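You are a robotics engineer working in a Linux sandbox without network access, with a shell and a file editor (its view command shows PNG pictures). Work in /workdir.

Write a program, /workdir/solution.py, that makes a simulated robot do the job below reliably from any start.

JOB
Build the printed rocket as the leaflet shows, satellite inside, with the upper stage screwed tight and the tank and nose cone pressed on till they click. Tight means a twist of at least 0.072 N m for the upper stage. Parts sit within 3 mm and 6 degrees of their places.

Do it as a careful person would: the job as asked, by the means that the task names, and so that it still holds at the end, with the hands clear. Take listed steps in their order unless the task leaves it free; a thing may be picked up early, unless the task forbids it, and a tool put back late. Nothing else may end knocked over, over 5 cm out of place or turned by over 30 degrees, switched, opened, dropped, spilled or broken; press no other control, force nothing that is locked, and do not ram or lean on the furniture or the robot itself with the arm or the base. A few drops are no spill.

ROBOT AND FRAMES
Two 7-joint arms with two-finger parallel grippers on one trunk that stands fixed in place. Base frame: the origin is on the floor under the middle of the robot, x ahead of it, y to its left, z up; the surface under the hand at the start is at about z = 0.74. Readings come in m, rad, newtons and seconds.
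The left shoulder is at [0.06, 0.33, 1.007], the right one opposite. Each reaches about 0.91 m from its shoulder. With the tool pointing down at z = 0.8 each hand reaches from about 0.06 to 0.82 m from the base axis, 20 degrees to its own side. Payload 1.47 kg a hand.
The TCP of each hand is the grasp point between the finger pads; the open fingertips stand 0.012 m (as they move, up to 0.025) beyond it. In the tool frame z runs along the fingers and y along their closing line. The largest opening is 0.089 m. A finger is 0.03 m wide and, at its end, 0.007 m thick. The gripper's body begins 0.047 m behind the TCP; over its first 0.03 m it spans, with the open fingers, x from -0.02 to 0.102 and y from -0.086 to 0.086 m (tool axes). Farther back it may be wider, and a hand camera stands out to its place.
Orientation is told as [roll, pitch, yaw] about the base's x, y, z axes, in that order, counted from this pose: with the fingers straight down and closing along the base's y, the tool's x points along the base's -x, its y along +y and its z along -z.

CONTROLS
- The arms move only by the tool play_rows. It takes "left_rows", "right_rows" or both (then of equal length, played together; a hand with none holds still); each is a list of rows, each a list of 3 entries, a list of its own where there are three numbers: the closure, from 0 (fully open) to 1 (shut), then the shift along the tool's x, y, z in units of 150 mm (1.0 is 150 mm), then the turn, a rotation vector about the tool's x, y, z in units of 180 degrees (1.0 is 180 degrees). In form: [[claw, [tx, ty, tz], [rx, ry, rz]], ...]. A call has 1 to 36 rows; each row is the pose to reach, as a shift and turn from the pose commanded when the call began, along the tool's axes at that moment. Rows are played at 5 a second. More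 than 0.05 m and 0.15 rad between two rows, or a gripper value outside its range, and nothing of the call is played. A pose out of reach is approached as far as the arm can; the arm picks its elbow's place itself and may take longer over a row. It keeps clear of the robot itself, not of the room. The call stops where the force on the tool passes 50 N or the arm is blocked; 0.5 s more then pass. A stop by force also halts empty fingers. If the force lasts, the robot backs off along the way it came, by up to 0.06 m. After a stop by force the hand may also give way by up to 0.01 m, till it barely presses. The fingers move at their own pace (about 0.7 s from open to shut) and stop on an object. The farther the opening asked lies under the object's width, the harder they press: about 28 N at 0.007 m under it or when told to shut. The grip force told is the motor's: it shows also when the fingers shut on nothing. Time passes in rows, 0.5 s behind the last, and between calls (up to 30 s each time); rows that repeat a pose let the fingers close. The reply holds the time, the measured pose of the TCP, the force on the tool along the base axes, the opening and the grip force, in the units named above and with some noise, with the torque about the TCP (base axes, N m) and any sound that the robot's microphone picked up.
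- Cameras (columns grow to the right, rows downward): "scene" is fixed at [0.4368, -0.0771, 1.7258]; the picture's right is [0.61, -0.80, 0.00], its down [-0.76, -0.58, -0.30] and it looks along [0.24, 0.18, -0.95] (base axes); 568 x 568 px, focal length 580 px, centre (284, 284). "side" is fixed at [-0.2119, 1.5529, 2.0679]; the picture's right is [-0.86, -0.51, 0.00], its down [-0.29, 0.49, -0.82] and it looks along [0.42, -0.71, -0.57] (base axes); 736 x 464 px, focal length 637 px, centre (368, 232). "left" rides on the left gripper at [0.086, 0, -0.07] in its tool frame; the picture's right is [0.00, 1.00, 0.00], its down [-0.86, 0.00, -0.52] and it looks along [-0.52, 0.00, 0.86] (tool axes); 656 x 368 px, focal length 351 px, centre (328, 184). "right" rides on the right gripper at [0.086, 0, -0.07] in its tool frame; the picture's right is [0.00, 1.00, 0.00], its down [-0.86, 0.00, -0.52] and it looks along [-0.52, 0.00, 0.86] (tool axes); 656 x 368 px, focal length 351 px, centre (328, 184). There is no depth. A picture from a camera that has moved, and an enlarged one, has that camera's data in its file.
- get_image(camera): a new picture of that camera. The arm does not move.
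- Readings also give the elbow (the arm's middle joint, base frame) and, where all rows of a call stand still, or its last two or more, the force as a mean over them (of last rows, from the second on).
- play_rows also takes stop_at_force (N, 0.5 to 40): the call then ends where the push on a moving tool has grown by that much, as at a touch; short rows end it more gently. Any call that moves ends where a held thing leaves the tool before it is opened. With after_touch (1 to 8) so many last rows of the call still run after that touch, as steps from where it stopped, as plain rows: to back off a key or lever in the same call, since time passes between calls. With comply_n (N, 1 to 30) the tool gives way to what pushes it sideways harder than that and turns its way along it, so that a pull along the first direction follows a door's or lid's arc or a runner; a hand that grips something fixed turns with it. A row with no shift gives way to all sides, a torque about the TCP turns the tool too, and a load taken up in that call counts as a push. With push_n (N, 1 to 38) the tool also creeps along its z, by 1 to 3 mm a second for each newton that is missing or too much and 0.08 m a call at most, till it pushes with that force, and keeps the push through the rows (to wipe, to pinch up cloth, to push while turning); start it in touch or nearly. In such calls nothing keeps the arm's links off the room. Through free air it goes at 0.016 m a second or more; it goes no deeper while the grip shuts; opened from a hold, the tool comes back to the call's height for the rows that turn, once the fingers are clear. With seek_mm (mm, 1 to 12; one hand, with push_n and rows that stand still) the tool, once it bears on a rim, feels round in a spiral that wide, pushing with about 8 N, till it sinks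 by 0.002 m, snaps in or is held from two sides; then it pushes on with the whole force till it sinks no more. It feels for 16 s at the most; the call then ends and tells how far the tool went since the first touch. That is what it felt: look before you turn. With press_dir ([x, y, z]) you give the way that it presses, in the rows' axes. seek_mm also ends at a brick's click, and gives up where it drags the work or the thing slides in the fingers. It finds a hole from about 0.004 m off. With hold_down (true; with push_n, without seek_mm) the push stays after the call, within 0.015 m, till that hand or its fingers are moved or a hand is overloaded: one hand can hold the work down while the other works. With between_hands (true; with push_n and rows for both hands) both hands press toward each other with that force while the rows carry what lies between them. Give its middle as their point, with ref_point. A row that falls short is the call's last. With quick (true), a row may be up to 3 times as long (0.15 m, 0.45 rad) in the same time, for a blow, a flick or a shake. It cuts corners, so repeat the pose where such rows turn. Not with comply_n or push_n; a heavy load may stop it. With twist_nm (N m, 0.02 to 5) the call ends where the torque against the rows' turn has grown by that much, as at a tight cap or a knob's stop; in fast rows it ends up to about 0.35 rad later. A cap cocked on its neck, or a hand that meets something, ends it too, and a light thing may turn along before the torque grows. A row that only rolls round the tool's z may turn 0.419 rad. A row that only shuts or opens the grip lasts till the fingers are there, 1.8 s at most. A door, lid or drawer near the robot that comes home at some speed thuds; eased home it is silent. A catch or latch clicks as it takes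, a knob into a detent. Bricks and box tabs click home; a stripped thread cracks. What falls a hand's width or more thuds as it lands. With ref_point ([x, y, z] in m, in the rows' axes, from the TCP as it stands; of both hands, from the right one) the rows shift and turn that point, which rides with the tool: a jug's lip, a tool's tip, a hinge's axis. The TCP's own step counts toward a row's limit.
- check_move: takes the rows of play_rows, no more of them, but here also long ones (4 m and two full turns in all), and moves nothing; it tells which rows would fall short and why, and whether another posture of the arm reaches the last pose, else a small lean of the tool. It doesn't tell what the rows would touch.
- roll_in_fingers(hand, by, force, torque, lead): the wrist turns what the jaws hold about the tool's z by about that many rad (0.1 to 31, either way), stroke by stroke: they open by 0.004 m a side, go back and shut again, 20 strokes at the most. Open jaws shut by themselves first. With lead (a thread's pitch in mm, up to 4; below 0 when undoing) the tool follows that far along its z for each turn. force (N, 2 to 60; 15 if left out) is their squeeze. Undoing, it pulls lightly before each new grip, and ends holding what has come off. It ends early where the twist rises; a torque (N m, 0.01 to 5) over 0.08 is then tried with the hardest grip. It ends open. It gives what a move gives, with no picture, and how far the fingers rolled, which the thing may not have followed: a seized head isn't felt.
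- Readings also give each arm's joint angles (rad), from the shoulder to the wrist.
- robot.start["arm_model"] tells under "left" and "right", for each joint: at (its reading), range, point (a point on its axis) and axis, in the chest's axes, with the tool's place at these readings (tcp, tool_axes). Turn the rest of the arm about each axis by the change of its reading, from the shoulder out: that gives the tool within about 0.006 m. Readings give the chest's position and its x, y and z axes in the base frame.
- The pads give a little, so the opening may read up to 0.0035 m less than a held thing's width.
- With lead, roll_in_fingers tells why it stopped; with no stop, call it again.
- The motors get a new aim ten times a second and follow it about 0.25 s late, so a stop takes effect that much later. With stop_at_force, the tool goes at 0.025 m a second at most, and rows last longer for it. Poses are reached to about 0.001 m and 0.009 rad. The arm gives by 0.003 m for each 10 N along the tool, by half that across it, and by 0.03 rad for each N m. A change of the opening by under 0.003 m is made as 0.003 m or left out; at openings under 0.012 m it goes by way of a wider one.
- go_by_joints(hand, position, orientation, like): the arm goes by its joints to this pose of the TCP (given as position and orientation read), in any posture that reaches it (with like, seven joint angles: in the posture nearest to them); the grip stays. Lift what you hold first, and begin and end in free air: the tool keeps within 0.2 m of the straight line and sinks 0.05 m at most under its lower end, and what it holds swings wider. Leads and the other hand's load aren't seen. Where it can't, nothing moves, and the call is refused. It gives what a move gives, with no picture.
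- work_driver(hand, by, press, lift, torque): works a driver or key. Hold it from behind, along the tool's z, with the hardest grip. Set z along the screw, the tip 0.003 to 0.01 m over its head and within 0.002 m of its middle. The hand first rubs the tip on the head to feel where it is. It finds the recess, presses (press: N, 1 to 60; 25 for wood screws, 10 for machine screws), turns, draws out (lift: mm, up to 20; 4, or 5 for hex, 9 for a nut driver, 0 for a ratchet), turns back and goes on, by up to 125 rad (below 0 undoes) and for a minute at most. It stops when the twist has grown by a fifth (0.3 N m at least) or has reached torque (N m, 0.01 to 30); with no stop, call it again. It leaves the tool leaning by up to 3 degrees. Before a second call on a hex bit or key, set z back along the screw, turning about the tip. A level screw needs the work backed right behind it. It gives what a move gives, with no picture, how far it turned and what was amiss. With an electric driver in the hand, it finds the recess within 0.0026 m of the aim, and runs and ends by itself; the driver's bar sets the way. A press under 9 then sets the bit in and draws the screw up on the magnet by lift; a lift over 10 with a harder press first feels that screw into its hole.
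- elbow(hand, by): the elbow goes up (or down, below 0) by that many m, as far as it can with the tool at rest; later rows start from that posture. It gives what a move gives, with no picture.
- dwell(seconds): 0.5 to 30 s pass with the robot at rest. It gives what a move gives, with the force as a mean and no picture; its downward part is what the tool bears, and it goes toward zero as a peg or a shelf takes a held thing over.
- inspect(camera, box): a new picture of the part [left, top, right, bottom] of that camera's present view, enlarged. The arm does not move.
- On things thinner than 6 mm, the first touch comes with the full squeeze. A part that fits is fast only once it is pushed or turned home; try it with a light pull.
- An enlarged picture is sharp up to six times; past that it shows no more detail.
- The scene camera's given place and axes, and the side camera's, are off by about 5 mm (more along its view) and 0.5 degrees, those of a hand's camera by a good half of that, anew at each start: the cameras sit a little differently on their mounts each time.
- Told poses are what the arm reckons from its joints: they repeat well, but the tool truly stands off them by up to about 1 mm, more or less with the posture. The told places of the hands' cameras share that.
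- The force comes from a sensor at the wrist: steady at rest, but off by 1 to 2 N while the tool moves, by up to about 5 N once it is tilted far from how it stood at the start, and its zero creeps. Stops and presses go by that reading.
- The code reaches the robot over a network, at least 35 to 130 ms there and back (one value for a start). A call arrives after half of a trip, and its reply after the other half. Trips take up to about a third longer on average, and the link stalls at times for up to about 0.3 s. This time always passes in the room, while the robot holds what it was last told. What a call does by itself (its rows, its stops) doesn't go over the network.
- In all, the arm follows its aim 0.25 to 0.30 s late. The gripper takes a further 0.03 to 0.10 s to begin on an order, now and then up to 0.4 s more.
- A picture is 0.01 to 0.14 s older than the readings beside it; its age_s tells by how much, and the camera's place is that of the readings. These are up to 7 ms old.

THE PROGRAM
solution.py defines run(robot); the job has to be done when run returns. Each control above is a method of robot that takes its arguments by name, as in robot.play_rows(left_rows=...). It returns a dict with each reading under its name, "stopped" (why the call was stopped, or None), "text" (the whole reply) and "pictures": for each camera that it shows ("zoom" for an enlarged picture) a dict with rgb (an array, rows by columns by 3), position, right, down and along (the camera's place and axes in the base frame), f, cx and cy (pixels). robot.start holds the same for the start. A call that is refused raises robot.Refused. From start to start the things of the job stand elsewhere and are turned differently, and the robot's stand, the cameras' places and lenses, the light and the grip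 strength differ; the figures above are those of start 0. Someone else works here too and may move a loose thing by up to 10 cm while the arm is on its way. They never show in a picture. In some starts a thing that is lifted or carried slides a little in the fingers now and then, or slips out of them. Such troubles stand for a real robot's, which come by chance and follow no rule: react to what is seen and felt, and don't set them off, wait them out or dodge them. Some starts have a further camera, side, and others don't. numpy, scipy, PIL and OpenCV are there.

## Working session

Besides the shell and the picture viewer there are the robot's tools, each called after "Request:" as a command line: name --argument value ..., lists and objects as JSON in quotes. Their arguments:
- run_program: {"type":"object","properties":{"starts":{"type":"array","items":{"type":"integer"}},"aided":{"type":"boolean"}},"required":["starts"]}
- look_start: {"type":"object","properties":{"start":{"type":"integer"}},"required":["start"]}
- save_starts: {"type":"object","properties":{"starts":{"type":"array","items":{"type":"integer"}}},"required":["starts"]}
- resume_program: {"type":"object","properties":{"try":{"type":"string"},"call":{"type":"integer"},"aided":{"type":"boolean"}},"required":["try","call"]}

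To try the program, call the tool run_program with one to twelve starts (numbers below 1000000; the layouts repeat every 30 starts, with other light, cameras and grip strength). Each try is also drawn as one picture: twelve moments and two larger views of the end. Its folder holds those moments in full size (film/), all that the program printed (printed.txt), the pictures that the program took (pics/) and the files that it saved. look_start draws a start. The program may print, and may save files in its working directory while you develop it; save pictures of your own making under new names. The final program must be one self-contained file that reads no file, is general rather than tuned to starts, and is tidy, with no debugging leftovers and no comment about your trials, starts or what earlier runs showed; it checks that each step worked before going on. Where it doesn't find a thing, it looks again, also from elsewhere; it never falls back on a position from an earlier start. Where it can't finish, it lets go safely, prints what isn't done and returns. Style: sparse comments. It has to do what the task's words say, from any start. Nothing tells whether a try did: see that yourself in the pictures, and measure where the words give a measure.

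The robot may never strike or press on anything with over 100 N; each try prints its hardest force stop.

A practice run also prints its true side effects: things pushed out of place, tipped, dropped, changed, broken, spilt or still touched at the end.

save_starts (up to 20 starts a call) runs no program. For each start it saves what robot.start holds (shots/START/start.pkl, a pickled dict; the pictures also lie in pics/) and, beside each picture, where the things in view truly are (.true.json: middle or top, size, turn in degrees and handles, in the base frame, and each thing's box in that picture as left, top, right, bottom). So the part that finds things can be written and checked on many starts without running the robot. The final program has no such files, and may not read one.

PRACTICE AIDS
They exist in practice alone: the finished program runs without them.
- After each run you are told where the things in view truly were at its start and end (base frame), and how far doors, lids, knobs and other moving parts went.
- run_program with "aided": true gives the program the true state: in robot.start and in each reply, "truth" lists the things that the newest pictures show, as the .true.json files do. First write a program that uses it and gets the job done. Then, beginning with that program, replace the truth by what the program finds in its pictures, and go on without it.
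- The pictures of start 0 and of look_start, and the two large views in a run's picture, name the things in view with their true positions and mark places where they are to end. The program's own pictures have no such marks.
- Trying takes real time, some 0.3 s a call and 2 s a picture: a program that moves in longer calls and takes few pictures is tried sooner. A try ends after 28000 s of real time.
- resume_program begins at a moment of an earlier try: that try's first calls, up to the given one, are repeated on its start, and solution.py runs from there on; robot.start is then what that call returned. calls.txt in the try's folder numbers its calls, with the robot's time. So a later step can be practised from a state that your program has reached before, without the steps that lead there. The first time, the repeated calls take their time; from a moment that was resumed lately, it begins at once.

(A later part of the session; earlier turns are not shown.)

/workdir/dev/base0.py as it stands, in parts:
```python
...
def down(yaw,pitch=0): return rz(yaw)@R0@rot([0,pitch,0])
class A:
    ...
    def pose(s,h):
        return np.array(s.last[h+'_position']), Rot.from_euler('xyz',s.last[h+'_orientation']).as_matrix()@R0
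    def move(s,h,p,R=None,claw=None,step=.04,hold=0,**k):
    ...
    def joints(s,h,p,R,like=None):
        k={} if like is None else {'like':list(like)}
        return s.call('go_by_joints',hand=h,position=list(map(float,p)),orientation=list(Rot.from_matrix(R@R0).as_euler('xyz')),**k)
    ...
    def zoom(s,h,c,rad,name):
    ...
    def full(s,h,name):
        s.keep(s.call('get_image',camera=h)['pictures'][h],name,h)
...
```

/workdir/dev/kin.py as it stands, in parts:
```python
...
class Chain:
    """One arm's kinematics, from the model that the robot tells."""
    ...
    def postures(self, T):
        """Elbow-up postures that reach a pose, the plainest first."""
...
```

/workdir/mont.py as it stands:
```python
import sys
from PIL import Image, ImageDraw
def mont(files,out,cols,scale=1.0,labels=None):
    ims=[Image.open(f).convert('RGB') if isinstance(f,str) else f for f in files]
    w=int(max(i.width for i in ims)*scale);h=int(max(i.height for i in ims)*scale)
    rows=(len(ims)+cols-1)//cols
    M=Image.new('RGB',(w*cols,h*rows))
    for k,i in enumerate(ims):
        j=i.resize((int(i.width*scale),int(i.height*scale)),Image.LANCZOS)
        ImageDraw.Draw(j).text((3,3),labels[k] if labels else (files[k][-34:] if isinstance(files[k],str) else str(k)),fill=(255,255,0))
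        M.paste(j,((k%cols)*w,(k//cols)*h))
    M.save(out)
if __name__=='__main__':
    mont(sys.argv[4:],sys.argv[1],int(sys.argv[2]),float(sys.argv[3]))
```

```bash
cd /workdir
cat > dev/e4.py <<'E'
def run(robot):
    np.set_printoptions(precision=3,suppress=True,linewidth=200)
    a=A(robot)
    import sys; sys.path.insert(0,'/workdir/dev')
    import kin
    d=robot.start
    chest=kin.pose(d['chest position'],np.array(d['chest axes']).T)
    C={h:kin.Chain(d['arm_model'][h],chest) for h in('left','right')}
    def J(h,p,R):
        t=a.last['time']; like=next(C[h].postures(kin.pose(p,R)))
        try: r=a.joints(h,p,R,like)
        except robot.Refused as e: print('refused',e); return
        print(h,like,r[h+'_joint angles'],round(r['time']-t,1),round(a.dt,1),r['stopped'])
    J('left',[.45,.3,1.0],down(.5))
    c=[.655,-.097,.78]
    J('right',[.38,-.2,.9],down(-.2,-.5)); a.zoom('right',c,.055,'stand')
    a.zoom('right',[.586,-.319,.764],.03,'upper')
    a.zoom('right',[.691,-.363,.75],.03,'collar')
    J('right',[.45,-.2,1.1],down(1.57,-1.0))
    for i,(y,claw) in enumerate([(0,0),(1.57,0),(1.57,.45),(4.71,.9)]):
        J('left',[.45,.2,1.0],down(y))
        a.move('left',a.pose('left')[0],claw=claw)
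        a.zoom('right',[.45,.2,1.07],.11,f'grip{i}')
        a.shots[f'grip{i}']['other']=(a.pose('left'),a.last['left_width'])
        a.full('left',f'own{i}')
E
cat dev/base0.py dev/e4.py > solution.py
```

```text
(no output)
```

Request:
run_program --starts '[1]'

```text
start 1: the program ran to its end; ended at 25 s after 22 calls; force stops 0; side effects: none; picture: runs/009_start1/film.png
truly, at the start (base frame, m): rocket stand middle [0.655, -0.097, 0.783], turned -131.0 degrees; rocket fin middle [0.563, 0.167, 0.766], turned -90.0 degrees; rocket fin middle [0.647, 0.167, 0.766], turned -90.0 degrees; rocket fin middle [0.563, 0.077, 0.766], turned -90.0 degrees; rocket fin middle [0.647, 0.077, 0.766], turned -90.0 degrees; rocket booster middle [0.7, 0.17, 0.785], turned 0.0 degrees; rocket booster middle [0.7, 0.08, 0.785], turned 0.0 degrees; rocket collar middle [0.691, -0.363, 0.75], turned -90.0 degrees; model satellite middle [0.541, -0.315, 0.756], turned -90.0 degrees; fuel tank middle [0.672, -0.291, 0.768], turned 19.0 degrees; upper stage middle [0.586, -0.319, 0.764], turned 1.0 degrees; nose cone middle [0.634, -0.389, 0.762], turned 6.0 degrees; fin tray middle [0.625, 0.125, 0.748], turned -90.0 degrees; rocket section tray middle [0.625, -0.315, 0.747], turned -90.0 degrees
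truly, at the end (base frame, m): rocket stand middle [0.655, -0.097, 0.783], turned -131.0 degrees; rocket fin middle [0.563, 0.167, 0.766], turned -90.0 degrees; rocket fin middle [0.647, 0.167, 0.766], turned -90.0 degrees; rocket fin middle [0.563, 0.077, 0.766], turned -90.0 degrees; rocket fin middle [0.647, 0.077, 0.766], turned -90.0 degrees; rocket booster middle [0.7, 0.17, 0.785], turned 0.0 degrees; rocket booster middle [0.7, 0.08, 0.785], turned 0.0 degrees; rocket collar middle [0.691, -0.363, 0.75], turned -90.0 degrees; model satellite middle [0.541, -0.315, 0.756], turned -90.0 degrees; fuel tank middle [0.672, -0.291, 0.768], turned 19.0 degrees; upper stage middle [0.586, -0.319, 0.764], turned 1.0 degrees; nose cone middle [0.634, -0.389, 0.762], turned 6.0 degrees; fin tray middle [0.625, 0.125, 0.748], turned -90.0 degrees; rocket section tray middle [0.625, -0.315, 0.747], turned -90.0 degrees
left [ 0.077 -0.283  0.     2.238 -0.     1.187 -2.565] [0.098, -0.283, -0.023, 2.236, -0.003, 1.19, -2.566] 1.3 0.9 None
right [ 0.483 -0.568  0.     2.894 -0.668  0.511 -1.918] [0.497, -0.569, -0.01, 2.89, -0.675, 0.524, -1.911] 2.0 1.3 None
right [-0.191 -0.253  0.     2.177  0.974  1.533  1.173] [-0.182, -0.25, -0.007, 2.173, 0.969, 1.532, 1.178] 5.2 2.4 None
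left [ 0.322 -0.215  0.     2.174 -0.     1.183 -2.82 ] [0.318, -0.215, 0.003, 2.173, -0.003, 1.187, -2.819] 1.8 1.4 None
left [ 0.322 -0.214  0.     2.173 -0.     1.183 -1.25 ] [0.325, -0.216, -0.003, 2.175, 0.002, 1.182, -1.251] 3.2 1.6 None
left [ 0.322 -0.214  0.     2.173 -0.     1.183 -1.25 ] [0.325, -0.216, -0.003, 2.175, 0.002, 1.182, -1.253] 1.3 0.6 None
left [ 0.322 -0.215  0.     2.174 -0.     1.183  1.89 ] [0.246, -0.216, 0.07, 2.176, 0.014, 1.18, 1.876] 4.9 2.7 None
```

```bash
cd /workdir; d=$(ls -d runs/* | tail -1); echo $d; python3 mont.py v/a.png 3 1 runs/007_start1/{tank0,tank1,tank2,cone0}.png $d/{stand,grip0,grip1,grip2,grip3}.png
```

```text
runs/009_start1
```

```bash
cd /workdir && ls -la . dev runs && cat dev/geom.py
```

```text
.:
total 48
drwxr-xr-x  8 agent agent 4096 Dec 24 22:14 .
drwxr-xr-x 22 root  root  4096 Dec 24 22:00 ..
drwxr-xr-x  3 agent agent 4096 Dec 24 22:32 dev
-rw-r--r--  1 agent agent 1335 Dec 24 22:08 ls_true.py
-rw-r--r--  1 agent agent  728 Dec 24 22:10 mont.py
drwxr-xr-x  2 agent agent 4096 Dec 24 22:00 pics
drwxr-xr-x  9 agent agent 4096 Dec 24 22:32 runs
drwxr-xr-x 32 agent agent 4096 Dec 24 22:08 shots
-rw-r--r--  1 agent agent 3793 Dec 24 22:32 solution.py
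drwxr-xr-x  3 agent agent 4096 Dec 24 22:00 start0
drwxr-xr-x  2 agent agent 4096 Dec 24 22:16 v

dev:
total 68
drwxr-xr-x 3 agent agent 4096 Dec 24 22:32 .
drwxr-xr-x 8 agent agent 4096 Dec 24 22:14 ..
drwxr-xr-x 2 agent agent 4096 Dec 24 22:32 __pycache__
-rw-r--r-- 1 agent agent  422 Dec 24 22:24 b1.py
-rw-r--r-- 1 agent agent 1697 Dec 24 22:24 b2.py
-rw-r--r-- 1 agent agent 2602 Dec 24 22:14 base0.py
-rw-r--r-- 1 agent agent 2509 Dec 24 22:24 bundle.py
-rw-r--r-- 1 agent agent 2051 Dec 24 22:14 e1.py
-rw-r--r-- 1 agent agent 2251 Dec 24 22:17 e2.py
-rw-r--r-- 1 agent agent 2963 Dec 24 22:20 e3.py
-rw-r--r-- 1 agent agent 1191 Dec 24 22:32 e4.py
-rw-r--r-- 1 agent agent 5058 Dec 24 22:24 geom.py
-rw-r--r-- 1 agent agent 1193 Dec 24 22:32 k1.py
-rw-r--r-- 1 agent agent 2541 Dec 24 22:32 kin.py
-rw-r--r-- 1 agent agent 3087 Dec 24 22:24 models_p.py
-rw-r--r-- 1 agent agent 2435 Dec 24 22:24 vis.py

runs:
total 36
drwxr-xr-x 9 agent agent 4096 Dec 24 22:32 .
drwxr-xr-x 8 agent agent 4096 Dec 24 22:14 ..
drwxr-xr-x 4 agent agent 4096 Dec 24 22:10 003_start0
drwxr-xr-x 4 agent agent 4096 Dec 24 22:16 004_start0
drwxr-xr-x 4 agent agent 4096 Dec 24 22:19 005_start0
drwxr-xr-x 4 agent agent 4096 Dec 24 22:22 006_start0
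drwxr-xr-x 4 agent agent 4096 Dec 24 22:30 007_start1
drwxr-xr-x 4 agent agent 4096 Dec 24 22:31 008_start1
drwxr-xr-x 4 agent agent 4096 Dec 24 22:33 009_start1
import numpy as np
import cv2
from scipy.spatial.transform import Rotation

MM = 1e-3
EX, EY, EZ = np.eye(3)


# ---------------------------------------------------------------- geometry

def rot(vector):
    return Rotation.from_rotvec(vector).as_matrix()


def rotvec(matrix):
    return Rotation.from_matrix(matrix).as_rotvec()


def pose(position=(0, 0, 0), axes=None):
    T = np.eye(4)
    T[:3, 3] = position
    if axes is not None:
        T[:3, :3] = axes
    return T


def shift(x=0.0, y=0.0, z=0.0):
    return pose((x, y, z))


def turn(axis, angle):
    return pose(axes=rot(np.asarray(axis, float) * angle))


def upright(position, yaw=0.0):
    return pose(position, rot(EZ * yaw))


def inv(T):
    return pose(-T[:3, :3].T @ T[:3, 3], T[:3, :3].T)


def apply(T, points):
    return np.asarray(points) @ T[:3, :3].T + T[:3, 3]


def from_twist(twist):
    return pose(twist[:3], rot(twist[3:]))


def to_twist(T):
    return np.r_[T[:3, 3], rotvec(T[:3, :3])]


def unit(v):
    return np.asarray(v, float) / np.linalg.norm(v)


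def wrap(angle, period=2 * np.pi):
    return (angle + period / 2) % period - period / 2


def bearing(v):
    return float(np.arctan2(v[1], v[0]))


def angle_between(a, b):
    return float(np.arccos(np.clip(unit(a) @ unit(b), -1, 1)))


def yaw_of(T):
    return bearing(T[:3, 0])


def tilt_of(T):
    return angle_between(T[:3, 2], EZ)


# ---------------------------------------------------------------- meshes

class Mesh:
    """Closed shells lofted through rings of points (mm). `marked` rings carry a change of colour."""

    def __init__(self, *shells):
        vertices, faces, marked = [], [], set()
        for rings, marks in shells:
            first, n = len(vertices), len(rings[0])
            vertices.extend(np.concatenate(rings))
            index = first + np.arange(len(rings) * n).reshape(-1, n)
            faces += [list(index[0, ::-1]), list(index[-1])]
            for low, high in zip(index, index[1:]):
                faces += [[low[i - 1], low[i], high[i], high[i - 1]] for i in range(n)]
            marked.update(int(i) for k in marks for i in index[k])
        self.vertices = np.array(vertices) * MM
        self.sides = np.array([(f[i - 1], f[i]) for f in faces for i in range(len(f))])
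        self.side_face = np.array([k for k, f in enumerate(faces) for _ in f])
        self.anchors = self.vertices[[f[0] for f in faces]]
        normals = np.zeros((len(faces), 3))
        np.add.at(normals, self.side_face, np.cross(*self.vertices[self.sides.T]))
        self.normals = normals / (np.linalg.norm(normals, axis=1, keepdims=True) + 1e-15)
        order = np.lexsort(np.sort(self.sides, axis=1).T)
        self.edges = self.sides[order[::2]]
        self.edge_faces = self.side_face[order].reshape(-1, 2)
        bend = np.einsum('ij,ij->i', *self.normals[self.edge_faces.T])
        self.creased = (bend < np.cos(np.radians(38))) | np.isin(self.edges, list(marked)).all(axis=1)
        self.middle = (self.vertices.min(0) + self.vertices.max(0)) / 2
        self.radius = np.linalg.norm(self.vertices - self.middle, axis=1).max()

    def outline(self, eye):
        """Creases and contour edges that face an eye point given in the mesh's frame."""
        front = np.einsum('ij,ij->i', self.normals, eye - self.anchors) > 0
        a, b = front[self.edge_faces.T]
        return self.edges[(a != b) | (self.creased & a & b)]

    def hides(self, T, points):
        """Which camera-frame points lie behind the mesh, T being its pose in the camera."""
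        vertices = apply(T, self.vertices)
        hidden = np.zeros(len(points), bool)
        if vertices[:, 2].min() < 0.005 or not len(points):
            return hidden
        normals = self.normals @ T[:3, :3].T
        offsets = np.einsum('ij,ij->i', normals, apply(T, self.anchors))
        flat, q = vertices[:, :2] / vertices[:, 2:], points[:, :2] / points[:, 2:]
        near = np.flatnonzero(((q > flat.min(0)) & (q < flat.max(0))).all(axis=1))
        keep = offsets[self.side_face] < 0
        if not len(near) or not keep.any():
            return hidden
        a, b = flat[self.sides[keep].T]
        front, starts = np.unique(self.side_face[keep], return_index=True)
        x, y = q[near, :1], q[near, 1:]
        slope = (b[:, 0] - a[:, 0]) / (b[:, 1] - a[:, 1] + 1e-12)
        crossed = ((a[:, 1] > y) != (b[:, 1] > y)) & (x < a[:, 0] + (y - a[:, 1]) * slope)
        inside = np.logical_xor.reduceat(crossed, starts, axis=1)
        height = points[near] @ normals[front].T - offsets[front]
        hidden[near] = (inside & (height < -0.05 * MM)).any(axis=1)
        return hidden


def lathe(profile, marks=(), n=48):
    a = np.arange(n) * 2 * np.pi / n
    return [np.c_[r * np.cos(a), r * np.sin(a), np.full(n, z)] for r, z in profile], marks


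def loft(*levels):
    return [np.c_[np.array(outline, float), np.full(len(outline), z)] for outline, z in levels], ()


def rectangle(x0, x1, half_width):
    return [(x0, -half_width), (x1, -half_width), (x1, half_width), (x0, half_width)]
```

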